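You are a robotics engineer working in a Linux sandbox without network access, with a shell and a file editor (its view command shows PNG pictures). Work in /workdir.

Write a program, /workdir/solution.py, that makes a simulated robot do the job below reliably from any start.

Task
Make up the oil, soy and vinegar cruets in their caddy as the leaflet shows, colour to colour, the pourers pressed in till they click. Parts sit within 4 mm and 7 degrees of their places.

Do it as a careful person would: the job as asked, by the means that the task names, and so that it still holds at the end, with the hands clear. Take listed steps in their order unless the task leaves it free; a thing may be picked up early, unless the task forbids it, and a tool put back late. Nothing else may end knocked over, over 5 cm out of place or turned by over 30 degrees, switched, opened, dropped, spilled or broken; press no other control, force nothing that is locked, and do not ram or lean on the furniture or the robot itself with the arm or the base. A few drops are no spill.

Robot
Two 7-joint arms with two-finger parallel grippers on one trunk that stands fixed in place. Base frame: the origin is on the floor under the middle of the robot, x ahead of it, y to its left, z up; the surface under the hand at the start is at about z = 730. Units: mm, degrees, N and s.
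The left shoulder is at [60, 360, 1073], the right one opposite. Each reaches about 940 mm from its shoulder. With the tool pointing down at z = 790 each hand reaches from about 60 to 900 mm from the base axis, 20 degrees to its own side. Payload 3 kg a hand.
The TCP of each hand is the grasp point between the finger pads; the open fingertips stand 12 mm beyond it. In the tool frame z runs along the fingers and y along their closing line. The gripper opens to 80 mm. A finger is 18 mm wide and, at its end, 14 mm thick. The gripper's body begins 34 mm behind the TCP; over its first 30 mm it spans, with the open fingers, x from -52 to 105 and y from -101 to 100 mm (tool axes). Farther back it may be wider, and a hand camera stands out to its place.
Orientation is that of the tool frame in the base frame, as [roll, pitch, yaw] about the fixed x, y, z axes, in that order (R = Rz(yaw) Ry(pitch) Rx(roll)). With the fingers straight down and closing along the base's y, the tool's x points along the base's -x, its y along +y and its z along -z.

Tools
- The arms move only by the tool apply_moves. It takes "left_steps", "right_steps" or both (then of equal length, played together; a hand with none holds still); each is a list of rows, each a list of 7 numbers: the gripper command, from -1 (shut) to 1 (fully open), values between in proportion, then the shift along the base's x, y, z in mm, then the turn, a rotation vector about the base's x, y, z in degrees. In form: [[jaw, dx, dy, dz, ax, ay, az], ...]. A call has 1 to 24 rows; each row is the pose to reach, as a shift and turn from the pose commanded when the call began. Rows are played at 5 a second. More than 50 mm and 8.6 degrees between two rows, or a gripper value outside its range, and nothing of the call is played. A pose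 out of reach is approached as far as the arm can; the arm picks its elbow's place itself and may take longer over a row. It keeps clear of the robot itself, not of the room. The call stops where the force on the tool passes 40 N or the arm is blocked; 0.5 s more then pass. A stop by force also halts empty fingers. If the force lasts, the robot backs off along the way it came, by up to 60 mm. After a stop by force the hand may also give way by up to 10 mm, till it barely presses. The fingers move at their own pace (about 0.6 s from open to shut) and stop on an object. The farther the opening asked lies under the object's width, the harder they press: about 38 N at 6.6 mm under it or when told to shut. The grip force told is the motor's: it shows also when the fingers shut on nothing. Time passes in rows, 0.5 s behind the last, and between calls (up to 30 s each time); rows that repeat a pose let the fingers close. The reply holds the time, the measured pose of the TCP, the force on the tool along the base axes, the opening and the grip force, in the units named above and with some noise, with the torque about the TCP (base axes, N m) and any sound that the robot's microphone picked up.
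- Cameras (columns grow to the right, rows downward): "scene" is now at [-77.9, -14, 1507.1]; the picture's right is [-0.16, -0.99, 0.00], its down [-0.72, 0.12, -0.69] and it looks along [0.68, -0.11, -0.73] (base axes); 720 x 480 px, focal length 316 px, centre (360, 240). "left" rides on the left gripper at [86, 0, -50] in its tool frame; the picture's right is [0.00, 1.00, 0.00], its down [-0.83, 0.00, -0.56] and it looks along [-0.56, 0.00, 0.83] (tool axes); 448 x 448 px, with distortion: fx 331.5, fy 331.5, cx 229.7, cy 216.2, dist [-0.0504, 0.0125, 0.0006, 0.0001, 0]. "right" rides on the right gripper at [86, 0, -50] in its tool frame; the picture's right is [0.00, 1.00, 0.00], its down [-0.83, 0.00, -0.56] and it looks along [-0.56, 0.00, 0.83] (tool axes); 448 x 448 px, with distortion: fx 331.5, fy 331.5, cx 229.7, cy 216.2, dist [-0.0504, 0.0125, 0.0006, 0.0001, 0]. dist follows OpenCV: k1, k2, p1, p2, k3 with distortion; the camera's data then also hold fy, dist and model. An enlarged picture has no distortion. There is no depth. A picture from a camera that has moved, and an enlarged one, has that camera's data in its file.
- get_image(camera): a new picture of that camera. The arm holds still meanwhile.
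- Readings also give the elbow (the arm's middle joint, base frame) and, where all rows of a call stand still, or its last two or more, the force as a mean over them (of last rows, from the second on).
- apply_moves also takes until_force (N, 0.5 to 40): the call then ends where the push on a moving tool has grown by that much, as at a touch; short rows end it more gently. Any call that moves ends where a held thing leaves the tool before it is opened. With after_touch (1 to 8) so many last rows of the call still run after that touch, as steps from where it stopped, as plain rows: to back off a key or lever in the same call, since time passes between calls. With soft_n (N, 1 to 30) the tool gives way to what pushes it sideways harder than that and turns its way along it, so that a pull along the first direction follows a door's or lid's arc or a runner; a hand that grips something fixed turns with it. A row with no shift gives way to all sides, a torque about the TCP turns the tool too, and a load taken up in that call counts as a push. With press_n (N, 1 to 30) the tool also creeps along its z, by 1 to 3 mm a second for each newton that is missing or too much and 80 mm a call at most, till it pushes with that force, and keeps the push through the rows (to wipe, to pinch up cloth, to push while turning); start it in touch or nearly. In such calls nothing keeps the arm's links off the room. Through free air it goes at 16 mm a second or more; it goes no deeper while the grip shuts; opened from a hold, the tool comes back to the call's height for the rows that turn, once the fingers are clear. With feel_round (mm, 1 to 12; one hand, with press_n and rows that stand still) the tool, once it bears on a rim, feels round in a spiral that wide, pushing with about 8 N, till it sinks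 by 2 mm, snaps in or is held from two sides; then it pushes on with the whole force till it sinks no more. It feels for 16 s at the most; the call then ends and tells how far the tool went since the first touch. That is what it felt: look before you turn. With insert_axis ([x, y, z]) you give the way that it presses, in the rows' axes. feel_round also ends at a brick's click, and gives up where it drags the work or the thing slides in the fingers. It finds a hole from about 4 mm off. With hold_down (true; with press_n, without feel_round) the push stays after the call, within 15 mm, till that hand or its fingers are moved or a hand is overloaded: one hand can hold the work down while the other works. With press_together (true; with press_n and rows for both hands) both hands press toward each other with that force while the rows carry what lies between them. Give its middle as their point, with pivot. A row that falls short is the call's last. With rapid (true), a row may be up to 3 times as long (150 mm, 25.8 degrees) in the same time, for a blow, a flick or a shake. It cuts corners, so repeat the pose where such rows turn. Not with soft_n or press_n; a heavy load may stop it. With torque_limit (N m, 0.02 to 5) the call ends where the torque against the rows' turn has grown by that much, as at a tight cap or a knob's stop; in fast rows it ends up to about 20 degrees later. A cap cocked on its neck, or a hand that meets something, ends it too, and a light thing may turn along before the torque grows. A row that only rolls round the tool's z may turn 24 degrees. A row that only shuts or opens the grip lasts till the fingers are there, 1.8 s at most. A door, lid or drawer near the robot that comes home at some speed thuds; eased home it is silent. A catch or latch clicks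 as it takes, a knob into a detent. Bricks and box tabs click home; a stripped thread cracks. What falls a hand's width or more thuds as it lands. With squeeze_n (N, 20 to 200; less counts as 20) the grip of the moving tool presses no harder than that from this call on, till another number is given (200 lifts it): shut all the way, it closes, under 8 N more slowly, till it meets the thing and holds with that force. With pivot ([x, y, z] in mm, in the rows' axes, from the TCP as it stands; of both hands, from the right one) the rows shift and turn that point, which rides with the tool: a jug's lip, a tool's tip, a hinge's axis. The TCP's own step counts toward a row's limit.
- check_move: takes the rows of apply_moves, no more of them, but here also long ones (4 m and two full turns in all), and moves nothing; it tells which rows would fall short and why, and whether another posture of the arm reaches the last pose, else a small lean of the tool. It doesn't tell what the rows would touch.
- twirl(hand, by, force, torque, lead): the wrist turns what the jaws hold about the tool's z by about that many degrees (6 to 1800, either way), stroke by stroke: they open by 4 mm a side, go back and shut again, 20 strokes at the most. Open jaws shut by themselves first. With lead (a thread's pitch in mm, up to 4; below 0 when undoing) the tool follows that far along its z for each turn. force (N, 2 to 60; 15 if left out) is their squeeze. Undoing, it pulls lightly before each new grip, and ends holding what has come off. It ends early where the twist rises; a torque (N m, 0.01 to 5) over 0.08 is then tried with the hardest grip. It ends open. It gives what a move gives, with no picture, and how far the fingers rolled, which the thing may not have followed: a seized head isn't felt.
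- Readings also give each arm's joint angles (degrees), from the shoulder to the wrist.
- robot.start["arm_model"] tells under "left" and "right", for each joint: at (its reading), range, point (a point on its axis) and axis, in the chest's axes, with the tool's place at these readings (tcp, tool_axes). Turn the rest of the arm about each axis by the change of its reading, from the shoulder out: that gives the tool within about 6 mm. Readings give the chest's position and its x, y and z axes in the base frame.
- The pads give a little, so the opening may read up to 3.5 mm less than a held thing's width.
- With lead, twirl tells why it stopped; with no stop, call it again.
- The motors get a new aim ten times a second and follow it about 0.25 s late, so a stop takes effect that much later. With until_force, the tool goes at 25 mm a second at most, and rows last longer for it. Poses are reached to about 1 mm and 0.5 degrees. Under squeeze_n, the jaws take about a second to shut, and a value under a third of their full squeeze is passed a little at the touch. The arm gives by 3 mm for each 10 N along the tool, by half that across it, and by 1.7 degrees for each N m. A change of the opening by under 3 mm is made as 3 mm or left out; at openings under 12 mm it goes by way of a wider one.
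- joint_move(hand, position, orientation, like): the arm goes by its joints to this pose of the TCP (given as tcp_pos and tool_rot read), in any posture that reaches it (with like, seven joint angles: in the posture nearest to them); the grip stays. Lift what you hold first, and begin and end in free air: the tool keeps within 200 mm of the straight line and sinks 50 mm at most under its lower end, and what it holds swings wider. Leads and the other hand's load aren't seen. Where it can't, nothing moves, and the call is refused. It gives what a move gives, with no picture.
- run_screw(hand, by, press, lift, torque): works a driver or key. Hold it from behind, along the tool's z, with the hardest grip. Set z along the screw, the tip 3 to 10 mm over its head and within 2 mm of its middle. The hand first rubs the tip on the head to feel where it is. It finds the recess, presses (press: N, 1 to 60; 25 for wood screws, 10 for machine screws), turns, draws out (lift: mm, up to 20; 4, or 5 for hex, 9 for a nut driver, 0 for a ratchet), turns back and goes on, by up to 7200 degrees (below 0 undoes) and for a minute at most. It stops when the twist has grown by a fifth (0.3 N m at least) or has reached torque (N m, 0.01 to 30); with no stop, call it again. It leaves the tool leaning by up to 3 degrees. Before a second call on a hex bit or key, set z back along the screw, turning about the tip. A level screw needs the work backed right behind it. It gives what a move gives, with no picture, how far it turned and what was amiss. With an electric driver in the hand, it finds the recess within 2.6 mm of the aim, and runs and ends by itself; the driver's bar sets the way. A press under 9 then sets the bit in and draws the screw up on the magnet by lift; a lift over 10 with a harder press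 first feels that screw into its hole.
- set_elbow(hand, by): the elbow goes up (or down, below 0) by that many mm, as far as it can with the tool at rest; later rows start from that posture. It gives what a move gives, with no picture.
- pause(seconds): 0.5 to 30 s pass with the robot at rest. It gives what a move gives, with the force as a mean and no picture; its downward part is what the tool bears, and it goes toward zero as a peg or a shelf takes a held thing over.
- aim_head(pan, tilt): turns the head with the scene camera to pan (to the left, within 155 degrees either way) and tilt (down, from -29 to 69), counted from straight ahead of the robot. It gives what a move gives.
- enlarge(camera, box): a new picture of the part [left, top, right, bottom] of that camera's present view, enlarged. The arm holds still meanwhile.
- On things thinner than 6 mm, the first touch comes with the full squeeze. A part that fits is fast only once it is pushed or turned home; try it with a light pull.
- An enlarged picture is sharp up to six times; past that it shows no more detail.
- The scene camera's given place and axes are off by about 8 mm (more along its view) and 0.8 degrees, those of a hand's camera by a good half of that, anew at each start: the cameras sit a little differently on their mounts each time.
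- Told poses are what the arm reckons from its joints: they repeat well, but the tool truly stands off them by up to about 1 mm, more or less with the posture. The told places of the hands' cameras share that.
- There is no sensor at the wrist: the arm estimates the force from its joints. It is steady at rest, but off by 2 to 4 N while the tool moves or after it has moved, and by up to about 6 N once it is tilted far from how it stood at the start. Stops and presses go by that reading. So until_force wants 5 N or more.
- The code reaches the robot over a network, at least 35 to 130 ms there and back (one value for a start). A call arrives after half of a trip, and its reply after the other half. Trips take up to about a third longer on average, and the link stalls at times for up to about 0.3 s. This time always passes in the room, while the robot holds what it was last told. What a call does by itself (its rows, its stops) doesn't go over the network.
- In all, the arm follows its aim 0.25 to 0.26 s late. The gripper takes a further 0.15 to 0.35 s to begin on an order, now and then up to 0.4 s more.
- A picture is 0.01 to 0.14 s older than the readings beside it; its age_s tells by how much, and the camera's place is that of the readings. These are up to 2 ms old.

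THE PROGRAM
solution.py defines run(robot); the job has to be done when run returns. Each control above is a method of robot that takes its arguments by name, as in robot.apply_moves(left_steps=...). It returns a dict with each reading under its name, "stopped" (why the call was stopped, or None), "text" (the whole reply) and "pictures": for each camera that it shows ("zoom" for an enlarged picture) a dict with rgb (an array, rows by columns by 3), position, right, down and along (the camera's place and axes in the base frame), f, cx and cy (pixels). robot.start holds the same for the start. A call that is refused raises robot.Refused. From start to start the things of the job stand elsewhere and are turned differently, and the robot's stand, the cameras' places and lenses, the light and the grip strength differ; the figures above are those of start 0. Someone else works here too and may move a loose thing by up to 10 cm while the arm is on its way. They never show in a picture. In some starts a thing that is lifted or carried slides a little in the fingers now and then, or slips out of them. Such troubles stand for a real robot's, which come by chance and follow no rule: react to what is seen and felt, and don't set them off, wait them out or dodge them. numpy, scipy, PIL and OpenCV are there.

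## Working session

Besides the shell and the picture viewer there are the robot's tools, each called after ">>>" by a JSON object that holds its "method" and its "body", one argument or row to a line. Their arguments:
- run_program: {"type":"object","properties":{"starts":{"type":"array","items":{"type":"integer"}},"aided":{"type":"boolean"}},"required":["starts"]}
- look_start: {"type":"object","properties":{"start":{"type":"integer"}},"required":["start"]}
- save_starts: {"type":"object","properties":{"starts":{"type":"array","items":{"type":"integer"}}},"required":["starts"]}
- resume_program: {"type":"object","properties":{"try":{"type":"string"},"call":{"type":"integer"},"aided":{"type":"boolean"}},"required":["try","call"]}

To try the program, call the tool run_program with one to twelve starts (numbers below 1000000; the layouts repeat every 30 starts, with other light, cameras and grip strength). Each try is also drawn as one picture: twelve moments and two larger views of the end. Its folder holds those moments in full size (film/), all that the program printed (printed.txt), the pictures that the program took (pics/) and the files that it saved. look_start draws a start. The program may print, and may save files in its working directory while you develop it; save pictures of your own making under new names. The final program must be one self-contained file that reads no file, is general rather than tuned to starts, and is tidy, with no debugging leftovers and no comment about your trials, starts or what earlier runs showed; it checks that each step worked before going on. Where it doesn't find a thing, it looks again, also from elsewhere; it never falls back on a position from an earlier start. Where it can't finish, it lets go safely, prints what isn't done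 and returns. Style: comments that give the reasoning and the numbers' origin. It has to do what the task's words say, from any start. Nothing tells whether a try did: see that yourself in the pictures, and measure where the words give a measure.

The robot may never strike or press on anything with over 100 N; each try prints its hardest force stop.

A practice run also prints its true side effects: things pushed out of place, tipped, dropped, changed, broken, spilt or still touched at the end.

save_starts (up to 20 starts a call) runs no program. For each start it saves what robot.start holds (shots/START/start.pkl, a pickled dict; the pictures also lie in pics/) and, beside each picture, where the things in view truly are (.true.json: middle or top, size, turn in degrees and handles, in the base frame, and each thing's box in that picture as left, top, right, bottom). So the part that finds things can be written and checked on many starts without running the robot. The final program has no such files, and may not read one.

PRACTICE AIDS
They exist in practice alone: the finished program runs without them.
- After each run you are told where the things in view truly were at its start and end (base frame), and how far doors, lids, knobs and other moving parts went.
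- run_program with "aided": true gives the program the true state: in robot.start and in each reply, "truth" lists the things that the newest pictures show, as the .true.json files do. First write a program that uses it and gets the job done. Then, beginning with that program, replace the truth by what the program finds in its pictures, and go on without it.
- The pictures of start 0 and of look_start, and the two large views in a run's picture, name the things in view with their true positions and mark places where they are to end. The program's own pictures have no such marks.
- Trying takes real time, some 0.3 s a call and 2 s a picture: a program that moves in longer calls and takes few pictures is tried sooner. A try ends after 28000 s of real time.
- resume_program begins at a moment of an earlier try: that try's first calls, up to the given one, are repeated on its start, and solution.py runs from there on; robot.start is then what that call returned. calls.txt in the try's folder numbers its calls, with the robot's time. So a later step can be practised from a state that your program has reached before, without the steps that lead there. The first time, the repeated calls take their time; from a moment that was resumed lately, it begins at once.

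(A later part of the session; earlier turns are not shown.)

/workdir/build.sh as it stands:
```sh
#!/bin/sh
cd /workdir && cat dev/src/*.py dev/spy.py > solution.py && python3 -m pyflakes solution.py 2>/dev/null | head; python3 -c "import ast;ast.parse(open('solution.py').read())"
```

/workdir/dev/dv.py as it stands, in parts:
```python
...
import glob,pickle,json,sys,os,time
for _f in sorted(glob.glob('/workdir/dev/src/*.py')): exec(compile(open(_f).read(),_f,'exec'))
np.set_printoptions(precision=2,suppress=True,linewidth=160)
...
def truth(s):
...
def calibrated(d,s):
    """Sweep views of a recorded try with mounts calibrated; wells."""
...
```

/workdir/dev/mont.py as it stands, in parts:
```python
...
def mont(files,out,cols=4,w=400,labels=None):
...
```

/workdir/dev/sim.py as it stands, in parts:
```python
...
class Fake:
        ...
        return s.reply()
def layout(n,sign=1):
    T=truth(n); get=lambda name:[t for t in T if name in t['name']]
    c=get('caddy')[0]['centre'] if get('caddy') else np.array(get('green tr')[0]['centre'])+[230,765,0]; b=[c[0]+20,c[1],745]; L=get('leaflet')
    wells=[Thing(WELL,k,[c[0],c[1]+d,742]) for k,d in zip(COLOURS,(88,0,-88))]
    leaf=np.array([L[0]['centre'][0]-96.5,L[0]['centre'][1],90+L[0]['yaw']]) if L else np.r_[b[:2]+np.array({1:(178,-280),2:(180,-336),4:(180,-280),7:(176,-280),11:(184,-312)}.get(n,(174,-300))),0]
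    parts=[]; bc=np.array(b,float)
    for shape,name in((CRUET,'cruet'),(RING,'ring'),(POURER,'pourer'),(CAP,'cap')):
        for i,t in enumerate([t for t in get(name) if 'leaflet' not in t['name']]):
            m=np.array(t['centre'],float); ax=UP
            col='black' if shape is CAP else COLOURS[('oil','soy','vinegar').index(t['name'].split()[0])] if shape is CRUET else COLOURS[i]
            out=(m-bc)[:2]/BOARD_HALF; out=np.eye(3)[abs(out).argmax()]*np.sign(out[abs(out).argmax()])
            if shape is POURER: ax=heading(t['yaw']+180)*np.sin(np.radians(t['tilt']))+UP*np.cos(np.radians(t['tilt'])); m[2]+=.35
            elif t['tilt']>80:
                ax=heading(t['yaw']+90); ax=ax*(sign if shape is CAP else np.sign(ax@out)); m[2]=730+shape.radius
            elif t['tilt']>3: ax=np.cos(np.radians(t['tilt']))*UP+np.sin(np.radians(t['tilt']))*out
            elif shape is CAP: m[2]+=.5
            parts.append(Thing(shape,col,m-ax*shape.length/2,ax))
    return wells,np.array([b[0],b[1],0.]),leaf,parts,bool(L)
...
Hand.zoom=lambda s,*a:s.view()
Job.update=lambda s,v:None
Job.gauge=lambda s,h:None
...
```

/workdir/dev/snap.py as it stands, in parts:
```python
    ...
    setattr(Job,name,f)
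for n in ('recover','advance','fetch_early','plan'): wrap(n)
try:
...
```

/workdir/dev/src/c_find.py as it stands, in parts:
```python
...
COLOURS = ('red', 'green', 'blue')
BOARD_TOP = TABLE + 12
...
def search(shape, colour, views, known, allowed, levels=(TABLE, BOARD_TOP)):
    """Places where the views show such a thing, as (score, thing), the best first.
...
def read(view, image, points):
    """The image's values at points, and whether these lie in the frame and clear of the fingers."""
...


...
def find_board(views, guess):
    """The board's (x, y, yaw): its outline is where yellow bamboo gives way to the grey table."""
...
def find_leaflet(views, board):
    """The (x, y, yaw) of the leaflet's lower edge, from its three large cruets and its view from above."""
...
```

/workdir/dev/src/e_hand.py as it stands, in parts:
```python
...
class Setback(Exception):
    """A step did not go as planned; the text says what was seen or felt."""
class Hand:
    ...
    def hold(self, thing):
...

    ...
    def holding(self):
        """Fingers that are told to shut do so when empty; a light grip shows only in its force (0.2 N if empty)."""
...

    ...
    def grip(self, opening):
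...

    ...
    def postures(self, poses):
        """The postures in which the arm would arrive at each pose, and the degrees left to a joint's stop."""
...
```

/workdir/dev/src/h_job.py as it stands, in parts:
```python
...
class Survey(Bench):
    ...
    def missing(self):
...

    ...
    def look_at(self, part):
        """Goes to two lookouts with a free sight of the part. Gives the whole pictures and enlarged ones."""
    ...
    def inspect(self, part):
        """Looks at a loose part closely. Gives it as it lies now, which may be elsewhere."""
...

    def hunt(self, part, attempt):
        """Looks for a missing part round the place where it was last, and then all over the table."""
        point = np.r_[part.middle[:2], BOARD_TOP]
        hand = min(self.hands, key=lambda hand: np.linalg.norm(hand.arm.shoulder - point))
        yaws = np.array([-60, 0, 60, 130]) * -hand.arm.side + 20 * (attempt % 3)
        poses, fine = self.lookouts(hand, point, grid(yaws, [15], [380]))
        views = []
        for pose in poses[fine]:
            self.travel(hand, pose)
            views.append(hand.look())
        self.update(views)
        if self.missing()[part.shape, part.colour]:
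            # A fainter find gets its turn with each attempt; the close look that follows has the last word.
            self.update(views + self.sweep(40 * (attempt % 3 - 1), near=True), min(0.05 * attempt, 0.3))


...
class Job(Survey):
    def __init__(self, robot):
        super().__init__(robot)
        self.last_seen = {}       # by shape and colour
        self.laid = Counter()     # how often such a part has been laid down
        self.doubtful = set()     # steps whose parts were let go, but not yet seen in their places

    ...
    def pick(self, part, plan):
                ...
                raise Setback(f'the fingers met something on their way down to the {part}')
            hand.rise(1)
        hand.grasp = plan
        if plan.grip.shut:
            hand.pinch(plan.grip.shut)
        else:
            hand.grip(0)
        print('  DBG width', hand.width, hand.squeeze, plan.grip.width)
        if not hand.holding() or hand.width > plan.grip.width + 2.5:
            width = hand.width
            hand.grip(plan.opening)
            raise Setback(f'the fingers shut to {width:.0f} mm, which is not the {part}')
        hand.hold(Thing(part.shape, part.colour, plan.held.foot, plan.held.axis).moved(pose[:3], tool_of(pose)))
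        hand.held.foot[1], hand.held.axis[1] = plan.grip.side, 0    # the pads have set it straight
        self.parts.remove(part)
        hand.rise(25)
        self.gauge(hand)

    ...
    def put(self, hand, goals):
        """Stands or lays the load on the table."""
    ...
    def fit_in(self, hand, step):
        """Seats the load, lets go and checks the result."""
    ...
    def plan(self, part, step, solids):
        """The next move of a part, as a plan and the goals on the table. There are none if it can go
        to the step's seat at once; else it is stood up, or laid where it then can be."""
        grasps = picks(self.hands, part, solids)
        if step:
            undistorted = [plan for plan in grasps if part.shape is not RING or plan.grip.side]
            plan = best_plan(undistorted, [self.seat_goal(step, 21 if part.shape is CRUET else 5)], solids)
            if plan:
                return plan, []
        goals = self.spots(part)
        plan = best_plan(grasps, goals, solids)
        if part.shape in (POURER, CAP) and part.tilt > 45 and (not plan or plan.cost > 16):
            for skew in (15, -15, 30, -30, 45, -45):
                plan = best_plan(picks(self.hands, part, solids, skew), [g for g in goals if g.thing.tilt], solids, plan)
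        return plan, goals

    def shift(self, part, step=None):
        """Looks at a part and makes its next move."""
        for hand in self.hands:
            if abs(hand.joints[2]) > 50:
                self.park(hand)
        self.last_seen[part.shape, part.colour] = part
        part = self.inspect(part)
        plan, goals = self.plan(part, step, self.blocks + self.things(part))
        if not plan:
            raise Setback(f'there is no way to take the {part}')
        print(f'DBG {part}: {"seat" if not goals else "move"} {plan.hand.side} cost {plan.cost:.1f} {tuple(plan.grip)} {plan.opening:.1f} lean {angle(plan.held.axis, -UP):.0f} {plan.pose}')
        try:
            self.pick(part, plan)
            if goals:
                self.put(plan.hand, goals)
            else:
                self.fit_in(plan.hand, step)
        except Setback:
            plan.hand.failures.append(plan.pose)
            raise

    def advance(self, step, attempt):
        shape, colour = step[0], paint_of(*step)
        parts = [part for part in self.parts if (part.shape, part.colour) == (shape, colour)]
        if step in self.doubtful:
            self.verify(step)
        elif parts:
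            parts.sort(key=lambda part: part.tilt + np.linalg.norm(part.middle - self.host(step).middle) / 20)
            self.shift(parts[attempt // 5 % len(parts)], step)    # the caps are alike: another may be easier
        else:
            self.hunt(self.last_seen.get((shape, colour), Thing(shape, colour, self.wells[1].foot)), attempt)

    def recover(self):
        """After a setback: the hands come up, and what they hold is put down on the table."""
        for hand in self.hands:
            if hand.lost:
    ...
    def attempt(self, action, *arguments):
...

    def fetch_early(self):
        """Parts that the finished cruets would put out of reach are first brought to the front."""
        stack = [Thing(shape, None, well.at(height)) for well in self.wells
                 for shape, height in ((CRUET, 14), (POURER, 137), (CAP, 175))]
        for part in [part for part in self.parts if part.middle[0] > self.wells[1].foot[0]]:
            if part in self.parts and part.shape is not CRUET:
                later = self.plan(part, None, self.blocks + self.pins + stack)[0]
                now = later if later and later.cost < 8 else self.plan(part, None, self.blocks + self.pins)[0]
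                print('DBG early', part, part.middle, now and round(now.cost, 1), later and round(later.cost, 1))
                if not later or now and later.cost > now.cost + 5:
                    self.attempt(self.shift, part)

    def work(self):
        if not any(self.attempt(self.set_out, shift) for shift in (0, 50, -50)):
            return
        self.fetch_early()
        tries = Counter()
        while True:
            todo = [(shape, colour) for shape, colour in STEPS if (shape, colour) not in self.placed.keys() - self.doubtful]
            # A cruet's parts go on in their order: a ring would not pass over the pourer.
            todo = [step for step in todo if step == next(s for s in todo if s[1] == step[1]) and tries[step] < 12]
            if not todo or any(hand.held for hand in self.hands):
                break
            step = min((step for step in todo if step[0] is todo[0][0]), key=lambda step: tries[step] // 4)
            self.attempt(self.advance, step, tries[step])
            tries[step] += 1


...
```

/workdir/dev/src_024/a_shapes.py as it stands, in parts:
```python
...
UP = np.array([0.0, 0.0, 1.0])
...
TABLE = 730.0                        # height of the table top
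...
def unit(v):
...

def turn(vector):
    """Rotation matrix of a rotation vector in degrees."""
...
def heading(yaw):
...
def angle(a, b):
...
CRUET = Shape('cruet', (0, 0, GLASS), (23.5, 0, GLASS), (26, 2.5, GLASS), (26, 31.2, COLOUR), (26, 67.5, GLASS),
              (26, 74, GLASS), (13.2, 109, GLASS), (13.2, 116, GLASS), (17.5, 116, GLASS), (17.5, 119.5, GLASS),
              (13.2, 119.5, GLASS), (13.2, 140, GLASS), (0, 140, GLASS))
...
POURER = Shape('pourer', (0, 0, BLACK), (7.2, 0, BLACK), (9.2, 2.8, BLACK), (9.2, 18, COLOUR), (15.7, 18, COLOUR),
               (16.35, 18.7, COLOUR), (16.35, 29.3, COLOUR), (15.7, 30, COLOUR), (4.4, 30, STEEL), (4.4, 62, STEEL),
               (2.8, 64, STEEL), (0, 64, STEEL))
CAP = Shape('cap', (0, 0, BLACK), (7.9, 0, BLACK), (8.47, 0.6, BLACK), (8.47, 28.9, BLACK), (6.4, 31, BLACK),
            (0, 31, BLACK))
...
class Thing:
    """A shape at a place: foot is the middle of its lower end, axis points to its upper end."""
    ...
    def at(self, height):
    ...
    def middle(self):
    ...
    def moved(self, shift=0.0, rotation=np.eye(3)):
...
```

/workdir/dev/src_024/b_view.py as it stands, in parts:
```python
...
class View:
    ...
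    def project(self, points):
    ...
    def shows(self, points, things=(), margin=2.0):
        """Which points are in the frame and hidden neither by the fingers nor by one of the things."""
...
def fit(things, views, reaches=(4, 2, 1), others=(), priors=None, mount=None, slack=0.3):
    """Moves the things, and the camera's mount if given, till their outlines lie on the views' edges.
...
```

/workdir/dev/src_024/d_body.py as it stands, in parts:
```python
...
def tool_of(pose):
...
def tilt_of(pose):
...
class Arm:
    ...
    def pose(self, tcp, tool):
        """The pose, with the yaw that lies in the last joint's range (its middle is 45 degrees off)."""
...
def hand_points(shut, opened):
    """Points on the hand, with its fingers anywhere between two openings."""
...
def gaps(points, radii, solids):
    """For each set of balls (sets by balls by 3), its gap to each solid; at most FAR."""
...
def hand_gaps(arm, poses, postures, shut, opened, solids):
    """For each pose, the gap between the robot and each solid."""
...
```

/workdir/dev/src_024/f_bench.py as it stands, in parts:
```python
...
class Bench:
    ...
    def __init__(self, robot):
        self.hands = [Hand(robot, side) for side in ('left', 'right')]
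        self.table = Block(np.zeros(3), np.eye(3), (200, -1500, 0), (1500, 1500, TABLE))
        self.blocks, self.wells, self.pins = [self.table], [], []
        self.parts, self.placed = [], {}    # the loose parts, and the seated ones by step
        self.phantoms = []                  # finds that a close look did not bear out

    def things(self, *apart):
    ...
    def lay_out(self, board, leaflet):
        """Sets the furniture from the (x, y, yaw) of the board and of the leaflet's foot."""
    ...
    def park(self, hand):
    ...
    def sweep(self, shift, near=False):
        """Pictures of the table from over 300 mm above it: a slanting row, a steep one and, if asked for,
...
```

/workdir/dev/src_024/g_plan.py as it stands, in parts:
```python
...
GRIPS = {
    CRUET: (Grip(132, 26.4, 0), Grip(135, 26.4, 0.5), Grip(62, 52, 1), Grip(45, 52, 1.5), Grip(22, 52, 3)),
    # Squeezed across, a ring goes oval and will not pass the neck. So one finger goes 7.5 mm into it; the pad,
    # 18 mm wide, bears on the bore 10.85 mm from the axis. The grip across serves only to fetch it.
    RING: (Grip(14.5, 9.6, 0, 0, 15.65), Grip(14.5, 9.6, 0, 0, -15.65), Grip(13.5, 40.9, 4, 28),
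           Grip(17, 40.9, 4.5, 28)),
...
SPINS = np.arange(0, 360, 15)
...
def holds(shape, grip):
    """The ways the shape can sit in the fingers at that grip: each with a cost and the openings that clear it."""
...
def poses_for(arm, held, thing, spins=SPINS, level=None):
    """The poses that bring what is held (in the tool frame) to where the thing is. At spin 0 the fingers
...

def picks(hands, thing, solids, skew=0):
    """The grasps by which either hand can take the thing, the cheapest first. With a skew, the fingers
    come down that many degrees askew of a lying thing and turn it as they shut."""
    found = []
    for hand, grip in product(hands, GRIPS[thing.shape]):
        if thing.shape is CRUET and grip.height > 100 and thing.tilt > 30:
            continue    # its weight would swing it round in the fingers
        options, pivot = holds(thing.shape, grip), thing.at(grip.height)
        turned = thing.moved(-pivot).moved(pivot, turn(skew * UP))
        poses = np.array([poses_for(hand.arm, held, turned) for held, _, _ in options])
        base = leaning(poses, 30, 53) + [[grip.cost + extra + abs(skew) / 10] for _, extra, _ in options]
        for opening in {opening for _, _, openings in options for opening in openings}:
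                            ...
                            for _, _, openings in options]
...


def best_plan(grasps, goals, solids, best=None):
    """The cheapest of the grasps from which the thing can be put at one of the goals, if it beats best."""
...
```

```bash
cd /workdir && python3 - <<'E'
def sub(f,a,b):
    p='/workdir/dev/src/'+f; s=open(p).read(); assert s.count(a)==1,(f,a,s.count(a)); open(p,'w').write(s.replace(a,b))
sub('h_job.py',"""        if not hand.holding() or hand.width > plan.grip.width + 2.5:
            width = hand.width
            hand.grip(plan.opening)
            raise Setback(f'the fingers shut to {width:.0f} mm, which is not the {part}')
        hand.hold(Thing(part.shape, part.colour, plan.held.foot, plan.held.axis).moved(pose[:3], tool_of(pose)))
        hand.held.foot[1], hand.held.axis[1] = plan.grip.side, 0    # the pads have set it straight
        self.parts.remove(part)
""","""        if hand.width > plan.grip.width + 2.5:
            hand.grip(plan.opening)
            raise Setback(f'the fingers do not shut to the width of the {part}')
        self.parts.remove(part)
        if not hand.holding():
            self.phantoms.append(part)
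            hand.grip(plan.opening)
            raise Setback(f'the fingers have missed the {part}')
        hand.hold(Thing(part.shape, part.colour, plan.held.foot, plan.held.axis).moved(pose[:3], tool_of(pose)))
        hand.held.foot[1], hand.held.axis[1] = plan.grip.side, 0    # the pads have set it straight
""")
sub('../sim.py',"Job.update=lambda s,v:None","Job.update=lambda s,*v:None")
E
cat dev/simall.sh dev/simsum.sh; export OMP_NUM_THREADS=1 OPENBLAS_NUM_THREADS=1; (python3 dev/sim.py 5 > /tmp/s5.txt & python3 dev/sim.py 12 > /tmp/s12.txt; wait); cat /tmp/s5.txt /tmp/s12.txt; python3 - <<'E'
exec(open('/workdir/dev/dv.py').read())
for s in (2,5,9,10,23):
    for t in truth(s):
        if 'pourer' in t['name'] and t['centre'][0]>835 or 'leaflet' in t['name'] or 'caddy' in t['name']: print(s,t['name'],t['centre'],t['yaw'],t['tilt'])
E
```

```text
#!/bin/sh
# dry-runs the given layouts (default all) on two cores into /tmp/sim/N.txt
export OMP_NUM_THREADS=1 OPENBLAS_NUM_THREADS=1
mkdir -p /tmp/sim; cd /workdir
echo ${@:-$(seq 0 29)} | tr ' ' '\n' | xargs -P2 -I{} sh -c 'python3 dev/sim.py {} -v > /tmp/sim/{}.txt 2>&1'
#!/bin/sh
for n in ${@:-$(seq 0 29)}; do f=/tmp/sim/$n.txt; [ -s $f ] && { grep -v DBG $f | uniq -c | cut -c6-150; grep -E 'cost (9|[1-9][0-9])\.' $f | sed -E 's/ held.*\] \[/ [/' | cut -c1-150; }; done
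start 5: parts 12 placed 10 moves 13 {'move': 328, 'unwind': 8} spare 8 cpu 113 leaflet False
    Setback: there is no way to take the red pourer
start 12: parts 12 placed 12 moves 17 {'move': 351, 'unwind': 4} spare -99 cpu 62 leaflet False
      LIMIT right [-99.] [438. -80. 998.   0.   0.  30.] [-69.59  24.77 108.08 137.6  -29.36  54.35  28.34]
    DBG black cap: move left cost 22.3 (15, 17, 0.6, 14.4, 0) 40.5 lean 62 [ 861.58  108.22  746.84   -5.82  -27.39 -192.  ]
    DBG black cap: move right cost 9.4 (25, 17, 0.4, 14.4, 0) 33.0 lean 57 [438.    69.41 746.75  33.    -0.    90.  ]
2 pourer [883.0, -210.0, 751.0] -164.0 65
2 bottle caddy [653.0, -120.0, 762.0] -90.0 0
5 pourer [875.0, -8.0, 746.0] -68.0 95
5 bottle caddy [653.0, 30.0, 762.0] -90.0 0
9 pourer [906.0, -274.0, 747.0] 172.0 90
9 bottle caddy [653.0, -220.0, 762.0] -90.0 0
10 pourer [873.0, -56.0, 746.0] -101.0 90
10 bottle caddy [653.0, -70.0, 762.0] -90.0 0
23 pourer [866.0, -24.0, 746.0] 60.0 90
23 bottle caddy [653.0, -120.0, 762.0] -90.0 0
23 cruet leaflet [943.0, -420.0, 863.0] -90.0 0
```

```bash
cd /workdir && export OMP_NUM_THREADS=1 OPENBLAS_NUM_THREADS=1 && cat > /tmp/t7.py <<'E'
import sys; sys.argv=['x']
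exec(open('/workdir/dev/sim.py').read())
R=Fake(5); J=R.job=Job(R); wells,board,leaf,parts,hasL=layout(5)
J.sweep(0); J.wells=wells; J.lay_out(board,leaf); J.parts=parts
part=[p for p in parts if p.shape is POURER and p.middle[0]>860][0]; print(part.foot,part.axis,leaf)
J.look_at(part)
solids=J.blocks+J.things(part)
for hand in J.hands:
  rows=[]
  for skew in range(-60,61,15):
    for grip in GRIPS[POURER]:
        pivot=part.at(grip.height); turned=part.moved(-pivot).moved(pivot,turn(skew*UP))
        for held,_,op in holds(POURER,grip):
            P=poses_for(hand.arm,held,turned); P=P[(tilt_of(P)<66)&(abs(tool_of(P)[:,2,1])<.55)&(np.linalg.norm(P[:,:2]-hand.arm.shoulder[:2],axis=1)<895)&(tilt_of(P)>30)]
            if not len(P): continue
            post,sp=hand.postures(P); P,post,sp=P[sp>0],post[sp>0],sp[sp>0]
            if not len(P): continue
            o=min(op)+abs(skew)/2
            room=hand_gaps(hand.arm,P,post,grip.width,o,solids); own=hand_gaps(hand.arm,P,post,o,o,[part])[:,0]
            for p,s,r,w,q in zip(P,sp,room,own,post): rows.append((min(s,10)+min(r.min(),4)*2+min(w,3)*2-abs(skew)/10,f'{hand.side} skew {skew} h{grip.height} lean {angle(held.axis,-UP):.0f} tilt {tilt_of(p):.0f} roll {tool_of(p)[2,1]:.2f} spare {s:.1f} room {r.min():.1f}({r.argmin()}) own {w:.1f} {p.round()} j4 {q[3]:.0f} j6 {q[5]:.0f}'))
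  for _,t in sorted(rows,reverse=True)[:10]: print(t)
print(J.hands[0].arm.limits.T)
E
time python3 /tmp/t7.py
```

```text
[886.94 -37.56 749.14] [-0.37  0.92 -0.09] [ 847. -270.    0.]
left skew 0 h58 lean 80 tilt 33 roll 0.50 spare 9.1 room -6.4(0) own 3.8 [861.  15. 751.  -3. -33. -69.] j4 36 j6 30
left skew -30 h58 lean 90 tilt 30 roll 0.50 spare 9.0 room -5.8(2) own 5.5 [861.  17. 752.  -9. -29. -97.] j4 36 j6 30
left skew -30 h58 lean 80 tilt 33 roll -0.50 spare 15.2 room -6.4(0) own 5.0 [861.  18. 751. -19. -28.  81.] j4 42 j6 23
left skew -45 h58 lean 90 tilt 30 roll -0.50 spare 10.4 room -6.7(0) own 2.6 [862.  18. 752. -16. -26.  68.] j4 37 j6 28
left skew 0 h58 lean 62 tilt 36 roll -0.26 spare 6.7 room -7.9(18) own 3.5 [863.  17. 752. -26. -25. 109.] j4 39 j6 25
left skew -30 h58 lean 90 tilt 30 roll -0.50 spare 5.4 room -5.8(2) own 5.5 [861.  17. 752.  -9. -29.  83.] j4 38 j6 28
left skew 0 h58 lean 57 tilt 41 roll -0.26 spare 14.9 room -9.9(18) own 3.5 [863.  17. 752. -30. -27. 108.] j4 42 j6 22
left skew -15 h58 lean 80 tilt 33 roll 0.50 spare 14.9 room -9.1(18) own 4.8 [861.  16. 751. -11. -31. -84.] j4 42 j6 23
left skew 45 h58 lean 62 tilt 36 roll 0.26 spare 7.8 room -3.6(2) own 0.0 [863.  15. 752.  -0. -36. -26.] j4 35 j6 29
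left skew -30 h52 lean 80 tilt 33 roll -0.50 spare 9.7 room -8.7(18) own 2.9 [863.  12. 752. -19. -28.  81.] j4 37 j6 25
right skew 60 h46 lean 57 tilt 41 roll -0.26 spare 1.3 room -2.3(2) own 0.0 [868.   3. 753.   8. -40. 168.] j4 28 j6 22
right skew 60 h32 lean 45 tilt 52 roll -0.26 spare 7.8 room -8.7(1) own 5.1 [873. -10. 754.   5. -52. 166.] j4 35 j6 10
right skew 60 h32 lean 52 tilt 45 roll 0.26 spare 7.6 room -8.9(1) own 4.7 [873. -10. 754.   7. -45. -13.] j4 36 j6 13
right skew 60 h32 lean 52 tilt 45 roll -0.26 spare 7.3 room -8.9(1) own 4.7 [873. -10. 754.   7. -45. 167.] j4 34 j6 15
right skew 30 h24 lean 70 tilt 39 roll -0.50 spare 5.7 room -9.7(0) own 10.7 [874. -18. 754.   7. -38. 138.] j4 33 j6 22
right skew 30 h24 lean 70 tilt 39 roll 0.50 spare 5.1 room -9.7(0) own 10.7 [874. -18. 754.   7. -38. -42.] j4 32 j6 22
right skew 60 h32 lean 45 tilt 52 roll -0.26 spare 4.6 room -7.9(1) own 4.8 [873.  -9. 751.   5. -52. 166.] j4 32 j6 11
right skew 60 h46 lean 45 tilt 52 roll -0.26 spare 6.3 room -5.9(2) own 0.0 [867.   3. 753.   5. -52. 166.] j4 33 j6 11
right skew 60 h46 lean 52 tilt 45 roll -0.26 spare 5.4 room -5.6(2) own 0.0 [868.   3. 753.   7. -45. 167.] j4 32 j6 16
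right skew 60 h52 lean 45 tilt 52 roll -0.26 spare 5.5 room -5.7(2) own 0.0 [865.   9. 752.   5. -52. 166.] j4 33 j6 12
[[-164.  -99. -164.    6. -164.  -33. -209.]
 [ 164.   99.  164.  174.  164.  179.  119.]]
real	0m23.762s
user	0m23.651s
sys	0m0.112s
```

```bash
cd /workdir && export OMP_NUM_THREADS=1 OPENBLAS_NUM_THREADS=1 && cat > /tmp/t8.py <<'E'
import sys; sys.argv=['x']
exec(open('/workdir/dev/sim.py').read())
wells,board,leaf,parts,hasL=layout(5)
for p in parts: print(p,p.middle,p.axis)
E
python3 /tmp/t8.py; python3 - <<'E'
exec(open('/workdir/dev/dv.py').read())
S,W=calibrated('/workdir/runs/007_start5',5)
b=find_board(S,np.array([673,30,0.])); print(b,find_leaflet(S,b))
p=np.array([875,-8,746.])
ims=[]
for v in S:
    q=v.project(p)
    if (q>40).all() and (q<408).all() and v.shows(p[None])[0]:
        x,y=q.astype(int); im=np.pad(v.raw[:,:,::-1],((100,100),(100,100),(0,0)))[y:y+200,x:x+200]; ims.append(im[::-1,::-1].copy())
mont(ims[:3],'/tmp/m.png',3,500)
E
```

```text
red cruet [728. 426. 812.] [0. 0. 1.]
green cruet [782. 282. 812.] [0. 0. 1.]
blue cruet [555. 189. 812.] [0. 0. 1.]
red ring [ 536. -148.  748.] [0. 0. 1.]
green ring [ 580. -363.  748.] [0. 0. 1.]
blue ring [ 511. -373.  744.] [ 0.   -0.44  0.9 ]
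red pourer [875.    -8.   746.35] [-0.37  0.92 -0.09]
green pourer [ 669.   -222.    758.35] [-0.88  0.47  0.  ]
blue pourer [ 649.   -329.    759.35] [ 0.72 -0.69  0.  ]
black cap [774.  -27.  757.5] [0. 0. 1.]
black cap [ 819.  -244.   757.5] [0. 0. 1.]
black cap [ 720.  -241.   757.5] [0. 0. 1.]
[673.5  30.5   0. ] [ 845.5 -269.5    0. ]
```

View /tmp/m.png

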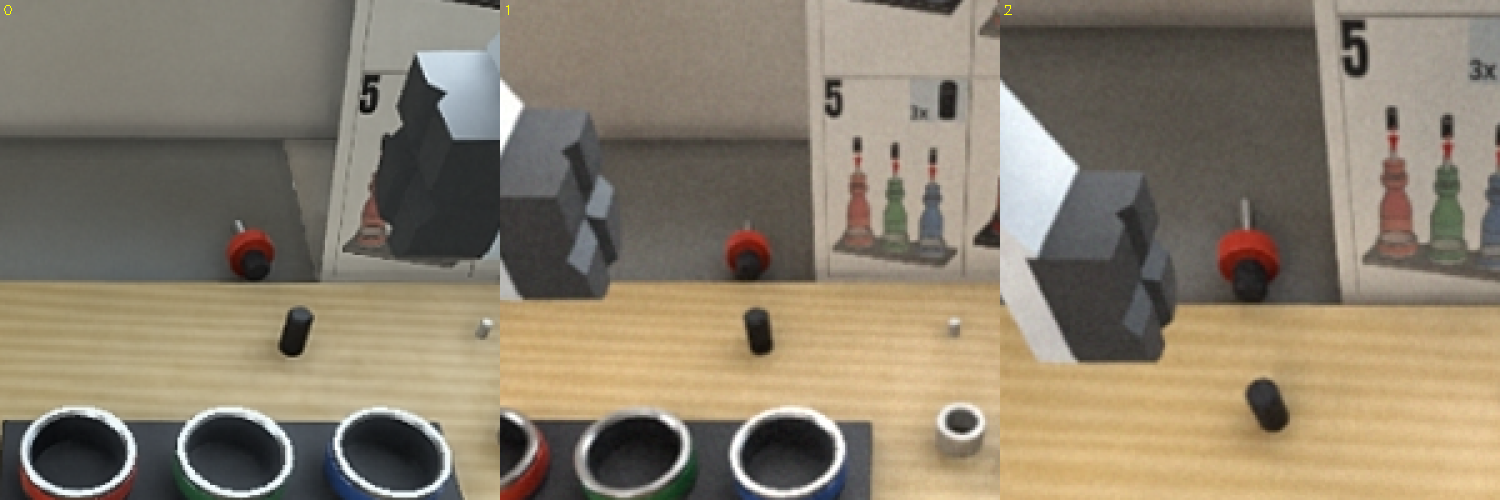

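```bash
cd /workdir && export OMP_NUM_THREADS=1 OPENBLAS_NUM_THREADS=1 && cat > /tmp/t9.py <<'E'
exec(open('/workdir/dev/dv.py').read())
for s in (2,5,9,10):
    S,W=calibrated(f'/workdir/runs/007_start{s}',s)
    for c in COLOURS:
        for sc,t in search(POURER,c,S,W,lambda p:830<p[0]<1000)[:1]:
            if sc>.4:
                sh=fit([t],S,(4,2))[0]; print(s,c,f'{sc:.2f} {sh:.2f}',t.middle,t.axis,t.foot)
E
python3 /tmp/t9.py; grep -h "inspect .* pourer" runs/022_start10/printed.txt | head -3;  grep -h "pourer: move" runs/022_start10/printed.txt | head -3 | cut -c1-200
```

```text
2 red 0.82 0.83 [ 883.76 -210.39  750.41] [ 0.36 -0.82  0.43] [ 872.15 -183.99  736.54]
5 red 0.84 0.86 [874.73  -8.06 746.44] [ 0.99  0.12 -0.04] [843.   -12.05 747.63]
9 red 0.80 0.83 [ 906.3  -274.41  746.7 ] [0.14 0.99 0.02] [ 901.9 -306.1  746.1]
10 red 0.75 0.75 [874.17 -57.24 746.07] [ 0.22  0.97 -0.02] [867.04 -88.43 746.66]
  DBG inspect red pourer 0.64 [873.37 -57.34 746.5 ] [0.19 0.98 0.01] moved [-0.32  0.6  -3.24]
  DBG inspect red pourer 0.70 [446.11 -77.58 747.17] [-0.    1.    0.01] moved [6.46 2.42 0.82]
  DBG inspect red pourer 0.70 [390.88 -81.31 762.01] [-0. -0.  1.] moved [ 1.23 -1.31  0.01]
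DBG red pourer: move right cost 25.9 (52, 8.8, 0.6, 0, 0) 31.2 lean 120 [874.84 -37.11 754.75  14.4  -30.54  52.99]
DBG red pourer: move right cost 4.9 (46, 8.8, 0.2, 0, 0) 24.8 lean 45 [446.04 -62.22 752.07 -44.29  -0.18  90.24]
DBG green pourer: move right cost 12.0 (8, 18.4, 3, 0, 0) 34.4 lean 90 [ 648.44 -339.77  763.82   -0.07    0.1    33.56]
```

```bash
cd /workdir && export OMP_NUM_THREADS=1 OPENBLAS_NUM_THREADS=1
python3 - <<'E'
p='/workdir/dev/sim.py'; s=open(p).read()
s=s.replace("            parts.append(Thing(shape,col,m-ax*shape.length/2,ax))","            if shape is POURER and m[0]>860 and n in FAR_POURERS: m,ax=map(np.array,FAR_POURERS[n]); ax=unit(ax)\n            parts.append(Thing(shape,col,m-ax*shape.length/2,ax))")
s=s.replace("def layout(","FAR_POURERS={2:([883.76,-210.39,750.41],[.36,-.82,.43]),5:([874.73,-8.06,746.44],[.99,.12,-.04]),9:([906.3,-274.41,746.5],[.14,.99,0]),10:([873.4,-57.3,746.4],[.19,.98,0])}\ndef layout(")
open(p,'w').write(s)
E
cat > /tmp/t10.py <<'E'
import sys; A=sys.argv[1:]; sys.argv=['x']
exec(open('/workdir/dev/sim.py').read())
for a in A:
    n=int(a.split(':')[0])
    R=Fake(n); J=R.job=Job(R); wells,board,leaf,parts,hasL=layout(n)
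    J.sweep(0); J.wells=wells; J.lay_out(board,leaf); J.parts=parts
    part=[p for p in parts if p.shape is POURER and p.middle[0]>860][0]
    if ':' in a:
        m=part.middle; part.axis=heading(float(a.split(':')[1])); part.foot=m-32*part.axis
    J.look_at(part)
    for name,solids in (('all',J.blocks+J.things(part)),('bare',J.blocks+J.pins)):
        t=time.process_time(); plan,goals=J.plan(part,None,solids)
        print(a,leaf,name,plan and f'{plan.hand.side} cost {plan.cost:.1f} {tuple(plan.grip)[:2]} {plan.opening:.1f} lean {angle(plan.held.axis, -UP):.0f} {plan.pose.round()}',f'{time.process_time()-t:.0f}s',flush=True)
E
(python3 /tmp/t10.py 2 5 9 > /tmp/a.txt & python3 /tmp/t10.py 23:240 23:90 23:-30 > /tmp/b.txt; wait); cat /tmp/a.txt /tmp/b.txt
```

```text
2 [ 853. -456.    0.] all right cost 14.8 (43, 8.8) 24.8 lean 90 [ 886. -218.  760.  -17.  -24.  -63.] 1s
2 [ 853. -456.    0.] bare right cost 14.8 (43, 8.8) 24.8 lean 90 [ 886. -218.  760.  -17.  -24.  -63.] 1s
5 [ 847. -270.    0.] all None 4s
5 [ 847. -270.    0.] bare right cost 21.6 (24, 32.7) 40.1 lean 135 [866.  -9. 755.   5. -42. 187.] 4s
9 [ 847. -520.    0.] all None 4s
9 [ 847. -520.    0.] bare None 4s
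23:240 [ 846.5 -420.     0. ] all right cost 21.9 (32, 32.7) 71.2 lean 57 [865. -24. 755.   9. -32. 195.] 5s
23:240 [ 846.5 -420.     0. ] bare right cost 21.9 (32, 32.7) 71.2 lean 57 [865. -24. 755.   9. -32. 195.] 5s
23:90 [ 846.5 -420.     0. ] all None 4s
23:90 [ 846.5 -420.     0. ] bare None 4s
23:-30 [ 846.5 -420.     0. ] all right cost 22.1 (32, 32.7) 71.2 lean 120 [865. -24. 755.   8. -29.  15.] 4s
23:-30 [ 846.5 -420.     0. ] bare right cost 20.0 (24, 32.7) 63.7 lean 120 [858. -20. 755.  -0. -30.   0.] 5s
```

```bash
cd /workdir && export OMP_NUM_THREADS=1 OPENBLAS_NUM_THREADS=1 && cat > /tmp/t11.py <<'E'
import sys; A=sys.argv[1:]; sys.argv=['x']
exec(open('/workdir/dev/sim.py').read())
rng=np.random.default_rng(0)
for a in A:
    n=int(a.split(':')[0])
    R=Fake(n); J=R.job=Job(R); wells,board,leaf,parts,hasL=layout(n)
    J.sweep(0); J.wells=wells; J.lay_out(board,leaf); J.parts=parts
    part=[p for p in parts if p.shape is POURER and p.middle[0]>860][0]
    if ':' in a:
        m=part.middle; part.axis=heading(float(a.split(':')[1])); part.foot=m-32*part.axis
    J.look_at(part); solids=J.blocks+J.pins+J.wells; rows=[]
    for hand in J.hands:
      if np.linalg.norm((part.middle-hand.arm.shoulder)[:2])>930: continue
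      for grip in GRIPS[POURER]:
        N=30000; pivot=part.at(grip.height)
        skew=rng.uniform(-50,50,N); lean=rng.uniform(35,150,N)*rng.choice([-1,1],N); spin=rng.uniform(-35,35,N)+rng.choice([0,180],N); sh=rng.uniform(0,7,N)
        ax=turn(skew[:,None]*UP)@part.axis; c=np.einsum('nij,nj->ni',turn(spin[:,None]*ax),unit(np.cross(ax,UP)))
        own=turn(np.c_[0*lean,-lean,0*lean])@-UP; Y=np.tile([0,1.,0],(N,1))
        tools=np.stack([ax,c,np.cross(ax,c)],-1)@np.stack([own,Y,np.cross(own,Y)],1)
        off=[0,0,2]+sh[:,None]*unit(UP-own[:,2:]*own)
        P=hand.arm.pose(pivot-np.einsum('nij,nj->ni',tools,off),tools)
        f=tools[:,:,2]; out=P[:,:3]-207*f-hand.arm.shoulder
        ok=(tilt_of(P)<58)&(np.hypot(np.linalg.norm(np.cross(out,f),axis=1)-88,(out*f).sum(1))<716)
        for extra in (7.4,12,18,26,36):
            o=grip.width+extra; i=np.flatnonzero(ok)
            i=i[P[i,2]+(tools[i,2]@hand_points(o,o).T).min(1)>TABLE+1][:500]
            if not len(i): continue
            pts=P[i,None,:3]+hand_points(o,o)@tools[i].transpose(0,2,1); own_=gaps(pts,0.,[part])[:,0]
            pts=P[i,None,:3]+hand_points(grip.width,o)@tools[i].transpose(0,2,1); room=gaps(pts,0.,solids).min(1)
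            m=np.minimum(own_,room); k=np.argsort(-m)[:12]; k=k[m[k]>.5]
            if not len(k): continue
            post,sp=hand.postures(P[i[k]])
            for kk,s,q in zip(k,sp,post):
                j=i[kk]
                if s>5: rows.append((min(m[kk],5)-abs(skew[j])/50,f'  {hand.side} h{grip.height} open {o:.0f} skew {skew[j]:.0f} lean {lean[j]:.0f} spin {spin[j]:.0f} sh {sh[j]:.1f} tilt {tilt_of(P[j]):.0f} own {own_[kk]:.1f} room {room[kk]:.1f} spare {s:.0f} j6 {q[5]:.0f}',grip.height))
    print(a); seen=set()
    for _,t,h in sorted(rows,reverse=True):
        if h not in seen and len(seen)<4: print(t,flush=True); seen.add(h)
E
(python3 /tmp/t11.py 5 9 10 23:0 > /tmp/a.txt & python3 /tmp/t11.py 23:240 23:90 23:270 23:150 > /tmp/b.txt; wait); cat /tmp/a.txt /tmp/b.txt
```

```text
5
  left h8 open 44 skew -6 lean 140 spin 0 sh 6.2 tilt 48 own 5.0 room 5.2 spare 15 j6 23
  right h24 open 40 skew 0 lean 134 spin -6 sh 6.5 tilt 42 own 3.8 room 5.7 spare 9 j6 23
  left h2 open 30 skew 2 lean 141 spin 7 sh 6.2 tilt 49 own 2.1 room 1.2 spare 10 j6 40
9
  right h58 open 21 skew -3 lean 94 spin -22 sh 6.8 tilt 22 own 5.5 room 3.5 spare 9 j6 36
  right h43 open 16 skew -1 lean -86 spin 157 sh 7.0 tilt 23 own 3.2 room 3.2 spare 14 j6 41
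  right h52 open 21 skew -8 lean -94 spin 158 sh 6.8 tilt 23 own 4.8 room 3.2 spare 16 j6 38
  right h46 open 21 skew -4 lean -90 spin 157 sh 6.0 tilt 23 own 5.2 room 2.7 spare 15 j6 39
10
  right h52 open 35 skew -29 lean 126 spin -13 sh 5.8 tilt 38 own 1.2 room 1.7 spare 6 j6 24
  right h46 open 35 skew -22 lean -120 spin 164 sh 6.9 tilt 34 own 0.8 room 1.6 spare 14 j6 24
  right h58 open 35 skew -29 lean 125 spin -15 sh 6.9 tilt 38 own 6.4 room 0.8 spare 7 j6 24
23:0
  right h24 open 69 skew 0 lean 133 spin -2 sh 4.3 tilt 43 own 17.6 room 5.8 spare 18 j6 24
  right h32 open 59 skew 3 lean 123 spin 4 sh 5.6 tilt 33 own 12.8 room 5.3 spare 10 j6 31
  right h43 open 45 skew 8 lean 130 spin 6 sh 7.0 tilt 41 own 5.0 room 6.1 spare 7 j6 22
23:240
  right h24 open 59 skew -36 lean -45 spin 177 sh 5.9 tilt 45 own 9.7 room 6.6 spare 7 j6 14
  right h32 open 69 skew -45 lean -58 spin 176 sh 6.1 tilt 32 own 7.6 room 6.0 spare 10 j6 30
  right h58 open 27 skew -32 lean -63 spin 164 sh 6.9 tilt 31 own 2.2 room 2.3 spare 9 j6 36
  right h52 open 27 skew -22 lean -58 spin 166 sh 6.3 tilt 35 own 2.5 room 2.0 spare 6 j6 36
23:90
23:270
23:150
  right h32 open 69 skew 18 lean -46 spin 181 sh 5.2 tilt 44 own 15.0 room 7.3 spare 7 j6 33
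  right h24 open 45 skew 21 lean -46 spin 176 sh 5.0 tilt 45 own 5.4 room 5.2 spare 9 j6 26
  left h46 open 21 skew -1 lean -46 spin 197 sh 7.0 tilt 46 own 2.2 room 2.9 spare 10 j6 13
  right h43 open 45 skew 14 lean -45 spin 181 sh 6.8 tilt 45 own 3.2 room 2.1 spare 11 j6 36
```

```bash
cd /workdir && python3 - <<'E'
def sub(f,a,b):
    p='/workdir/dev/src/'+f; s=open(p).read(); assert s.count(a)==1,(f,a,s.count(a)); open(p,'w').write(s.replace(a,b))
sub('g_plan.py',"def picks(hands, thing, solids, skew=0):","def picks(hands, thing, solids, skew=0, spins=SPINS):")
sub('g_plan.py',"poses_for(hand.arm, held, turned) for","poses_for(hand.arm, held, turned, spins) for")
s=open('/workdir/dev/src/h_job.py').read()
a=s.index("        if part.shape in (POURER, CAP) and part.tilt > 45 and (not plan"); b=s.index("    def advance(self, step, attempt):")
new='''        if part.shape in (POURER, CAP) and part.tilt > 45 and (not plan or plan.cost > 16):
            for skew in (0, 15, -15, 30, -30, 45, -45):    # at the end of the reach, a few degrees decide
                grasps = picks(self.hands, part, solids, skew, np.arange(0, 360, 7.5))
                plan = best_plan(grasps, [goal for goal in goals if goal.thing.tilt], solids, plan)
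        return plan, goals

    def blocker(self, part):
        """The loose part that is most in the way of the grasp which a cleared board would allow, or None."""
        loose = [other for other in self.parts if other is not part]
        plan = self.plan(part, None, self.blocks + self.things(*self.parts))[0]
        if plan and loose:
            poses = plan.pose[None]
            room = hand_gaps(plan.hand.arm, poses, plan.hand.postures(poses)[0], plan.grip.width, plan.opening, loose)
            return loose[room.argmin()] if room.min() < 5 else None
        return None

    def shift(self, part, step=None, patience=2):
        """Looks at a part and makes its next move; or that of a part which is in its way."""
        for hand in self.hands:
            if abs(hand.joints[2]) > 50:
                self.park(hand)
        self.last_seen[part.shape, part.colour] = part
        part = self.inspect(part)
        plan, goals = self.plan(part, step, self.blocks + self.things(part))
        other = patience and (not plan or plan.cost > 25) and self.blocker(part)
        if other:
            self.shift(other, None, patience - 1)
            return
        if not plan:
            raise Setback(f'there is no way to take the {part}')
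        print(f'DBG {part}: {"seat" if not goals else "move"} {plan.hand.side} cost {plan.cost:.1f} {tuple(plan.grip)} {plan.opening:.1f} lean {angle(plan.held.axis, -UP):.0f} {plan.pose}')
        try:
            self.pick(part, plan)
            if goals:
                self.put(plan.hand, goals)
            else:
                self.fit_in(plan.hand, step)
        except Setback:
            plan.hand.failures.append(plan.pose)
            raise

'''
s=s[:a]+new+s[b:]
a=s.index("    def fetch_early(self):"); b=s.index("    def work(self):")
new='''    def walled_in(self, part):
        """Whether the finished cruets would put a part behind the caddy out of reach, or nearly so."""
        if part.shape is CRUET or part.middle[0] < self.wells[1].foot[0]:
            return False
        stack = [Thing(shape, None, well.at(height)) for well in self.wells
                 for shape, height in ((CRUET, 14), (POURER, 137), (CAP, 175))]
        later = self.plan(part, None, self.blocks + self.pins + stack)[0]
        now = later if later and later.cost < 8 else self.plan(part, None, self.blocks + self.pins)[0]
        print('DBG early', part, part.middle, now and round(now.cost, 1), later and round(later.cost, 1))
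        return not later or bool(now) and later.cost > now.cost + 5

    def prepare(self):
        """Before the first cruet goes in: every part is looked for, and those that would be walled in are
        brought to the front."""
        walled_in, tries = cache(self.walled_in), Counter()
        while not any(hand.held for hand in self.hands):
            lost = [kind for kind in self.missing() if tries[kind] < 2]
            far = [part for part in self.parts if tries[part.shape, part.colour] < 6 and not lost and walled_in(part)]
            if lost:
                self.attempt(self.hunt, lost[0], tries[lost[0]])
                tries[lost[0]] += 1
            elif far:
                part = min(far, key=lambda part: part.middle[0])    # the nearer may be in the way of the farther
                self.attempt(self.shift, part)
                tries[part.shape, part.colour] += 1
            else:
                break

'''
s=s[:a]+new+s[b:]
open('/workdir/dev/src/h_job.py','w').write(s)
sub('h_job.py',"        self.fetch_early()\n","        self.prepare()\n")
sub('h_job.py',"self.hunt(self.last_seen.get((shape, colour), Thing(shape, colour, self.wells[1].foot)), attempt)","self.hunt((shape, colour), attempt)")
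sub('h_job.py','''    def hunt(self, part, attempt):
        """Looks for a missing part round the place where it was last, and then all over the table."""
        point = np.r_[part.middle[:2], BOARD_TOP]
''','''    def hunt(self, kind, attempt):
        """Looks for a missing part round the place where it was last, and then all over the table."""
        point = np.r_[self.last_seen.get(kind, self.wells[1]).middle[:2], BOARD_TOP]
''')
sub('h_job.py',"        if self.missing()[part.shape, part.colour]:\n","        if self.missing()[kind]:\n")
sub('h_job.py',"        self.last_seen = {}       # by shape and colour\n","")
sub('f_bench.py',"        self.phantoms = []                  # finds that a close look did not bear out\n","        self.last_seen = {}                 # by kind, which is shape and colour\n        self.phantoms = []                  # finds that a close look did not bear out\n")
sub('../snap.py',"'fetch_early'","'prepare'")
E
export OMP_NUM_THREADS=1 OPENBLAS_NUM_THREADS=1; sh dev/simall.sh 5 9 2 10 12 28; sh dev/simsum.sh 5 9 2 10 12 28; grep -c "" /tmp/sim/5.txt; head -14 /tmp/sim/5.txt | cut -c1-140
```

```text
 1 start 5: parts 12 placed 12 moves 17 {'move': 348, 'unwind': 9} spare 10 cpu 89 leaflet False
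    DBG red pourer: move right cost 20.8 (24, 32.7, 2, 0, 0) 40.1 lean 135 [865.58  -8.12 754.76  -0.63 -43.21 190.15]
 1 start 9: parts 12 placed 12 moves 18 {'move': 356, 'unwind': 4} spare 8 cpu 77 leaflet False
    DBG red pourer: move right cost 19.8 (58, 8.8, 2, 0, 0) 24.8 lean 90 [ 906.68 -248.21  754.45   -3.15  -22.28  -98.05]
 1 start 2: parts 12 placed 12 moves 18 {'move': 368, 'unwind': 3} spare 8 cpu 74 leaflet False
    DBG red pourer: move right cost 14.8 (43, 8.8, 0, 0, 0) 24.8 lean 90 [ 885.6  -217.99  759.79  -16.7   -24.26  -62.86]
 1 start 10: parts 12 placed 12 moves 17 {'move': 346, 'unwind': 6} spare 9 cpu 88 leaflet False
    DBG red pourer: move right cost 26.3 (52, 8.8, 0.6, 0, 0) 31.2 lean 120 [874.92 -37.01 754.45  13.98 -30.14  53.07]
    DBG green pourer: move right cost 12.5 (8, 18.4, 3, 0, 0) 34.4 lean 90 [ 642.1  -330.42  763.65    0.      0.     34.  ]
 1 start 12: parts 12 placed 12 moves 17 {'move': 350, 'unwind': 4} spare -99 cpu 66 leaflet False
 1       LIMIT right [-99.] [438. -80. 998.   0.   0.  30.] [-69.59  24.77 108.08 137.6  -29.36  54.35  28.34]
    DBG black cap: move left cost 18.1 (15, 17, 0.6, 14.4, 0) 33.0 lean 70 [ 861.82  107.99  746.95    1.05  -19.97 -177.  ]
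    DBG black cap: move left cost 9.6 (25, 17, 0.4, 14.4, 0) 33.0 lean 57 [ 388.   -170.59  746.75   33.     -0.   -270.  ]
 1 start 28: parts 12 placed 12 moves 18 {'move': 359, 'unwind': 4} spare 11 cpu 95 leaflet False
    DBG green pourer: move right cost 9.7 (52, 8.8, 0.6, 0, 0) 16.2 lean 80 [ 790.77 -534.72  767.63  -13.41  -11.96 -105.32]
    DBG black cap: move right cost 9.2 (25, 17, 0.4, 14.4, 0) 33.0 lean 57 [ 697.   -647.59  746.75   33.     -0.     90.  ]
23
start 5: parts 12 placed 12 moves 17 {'move': 348, 'unwind': 9} spare 10 cpu 89 leaflet False
    DBG early red pourer [874.73  -8.06 746.44] 20.7 None
    DBG early green pourer [ 669.   -222.    758.35] 4.0 4.0
    DBG early black cap [774.  -27.  757.5] 5.3 5.3
    DBG early black cap [ 819.  -244.   757.5] 1.8 1.8
    DBG early black cap [ 720.  -241.   757.5] 2.8 2.8
    DBG black cap: move right cost 2.0 (22, 17, 0, 14.4, 0) 33.0 lean 0 [774. -27. 766.   0.   0.  30.]
    DBG red pourer: move right cost 20.8 (24, 32.7, 2, 0, 0) 40.1 lean 135 [865.58  -8.12 754.76  -0.63 -43.21 190.15]
    DBG red cruet: seat left cost 0.2 (132, 26.4, 0, 0, 0) 42.4 lean 0 [728. 426. 876.   0.   0.   0.]
    DBG green cruet: seat left cost 0.2 (132, 26.4, 0, 0, 0) 42.4 lean 0 [782. 282. 876.   0.   0.   0.]
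    DBG blue cruet: seat left cost 0.3 (132, 26.4, 0, 0, 0) 42.4 lean 0 [555. 189. 876.   0.  -0. -15.]
    DBG red ring: seat left cost 2.4 (14.5, 9.6, 0, 0, 15.65) 17.0 lean 0 [ 524.93 -159.07  758.5     0.     -0.    -45.  ]
    DBG green ring: seat right cost 2.4 (14.5, 9.6, 0, 0, 15.65) 17.0 lean 0 [ 580.   -378.65  758.5     0.      0.      0.  ]
    DBG blue ring: seat right cost 4.6 (14.5, 9.6, 0, 0, 15.65) 17.0 lean 0 [ 495.35 -377.6   753.44   26.     -0.    -90.  ]
```

```bash
cd /workdir && python3 - <<'E'
p='/workdir/dev/src/h_job.py'; s=open(p).read()
s=s.replace("other = patience and (not plan or plan.cost > 25) and self.blocker(part)","other = patience and not plan and self.blocker(part)")
open(p,'w').write(s)
E
./build.sh && python3 -c "import ast;ast.parse(open('solution.py').read())" && rm -rf dev/src_025 && cp -r dev/src dev/src_025
```

```text
(no output)
```

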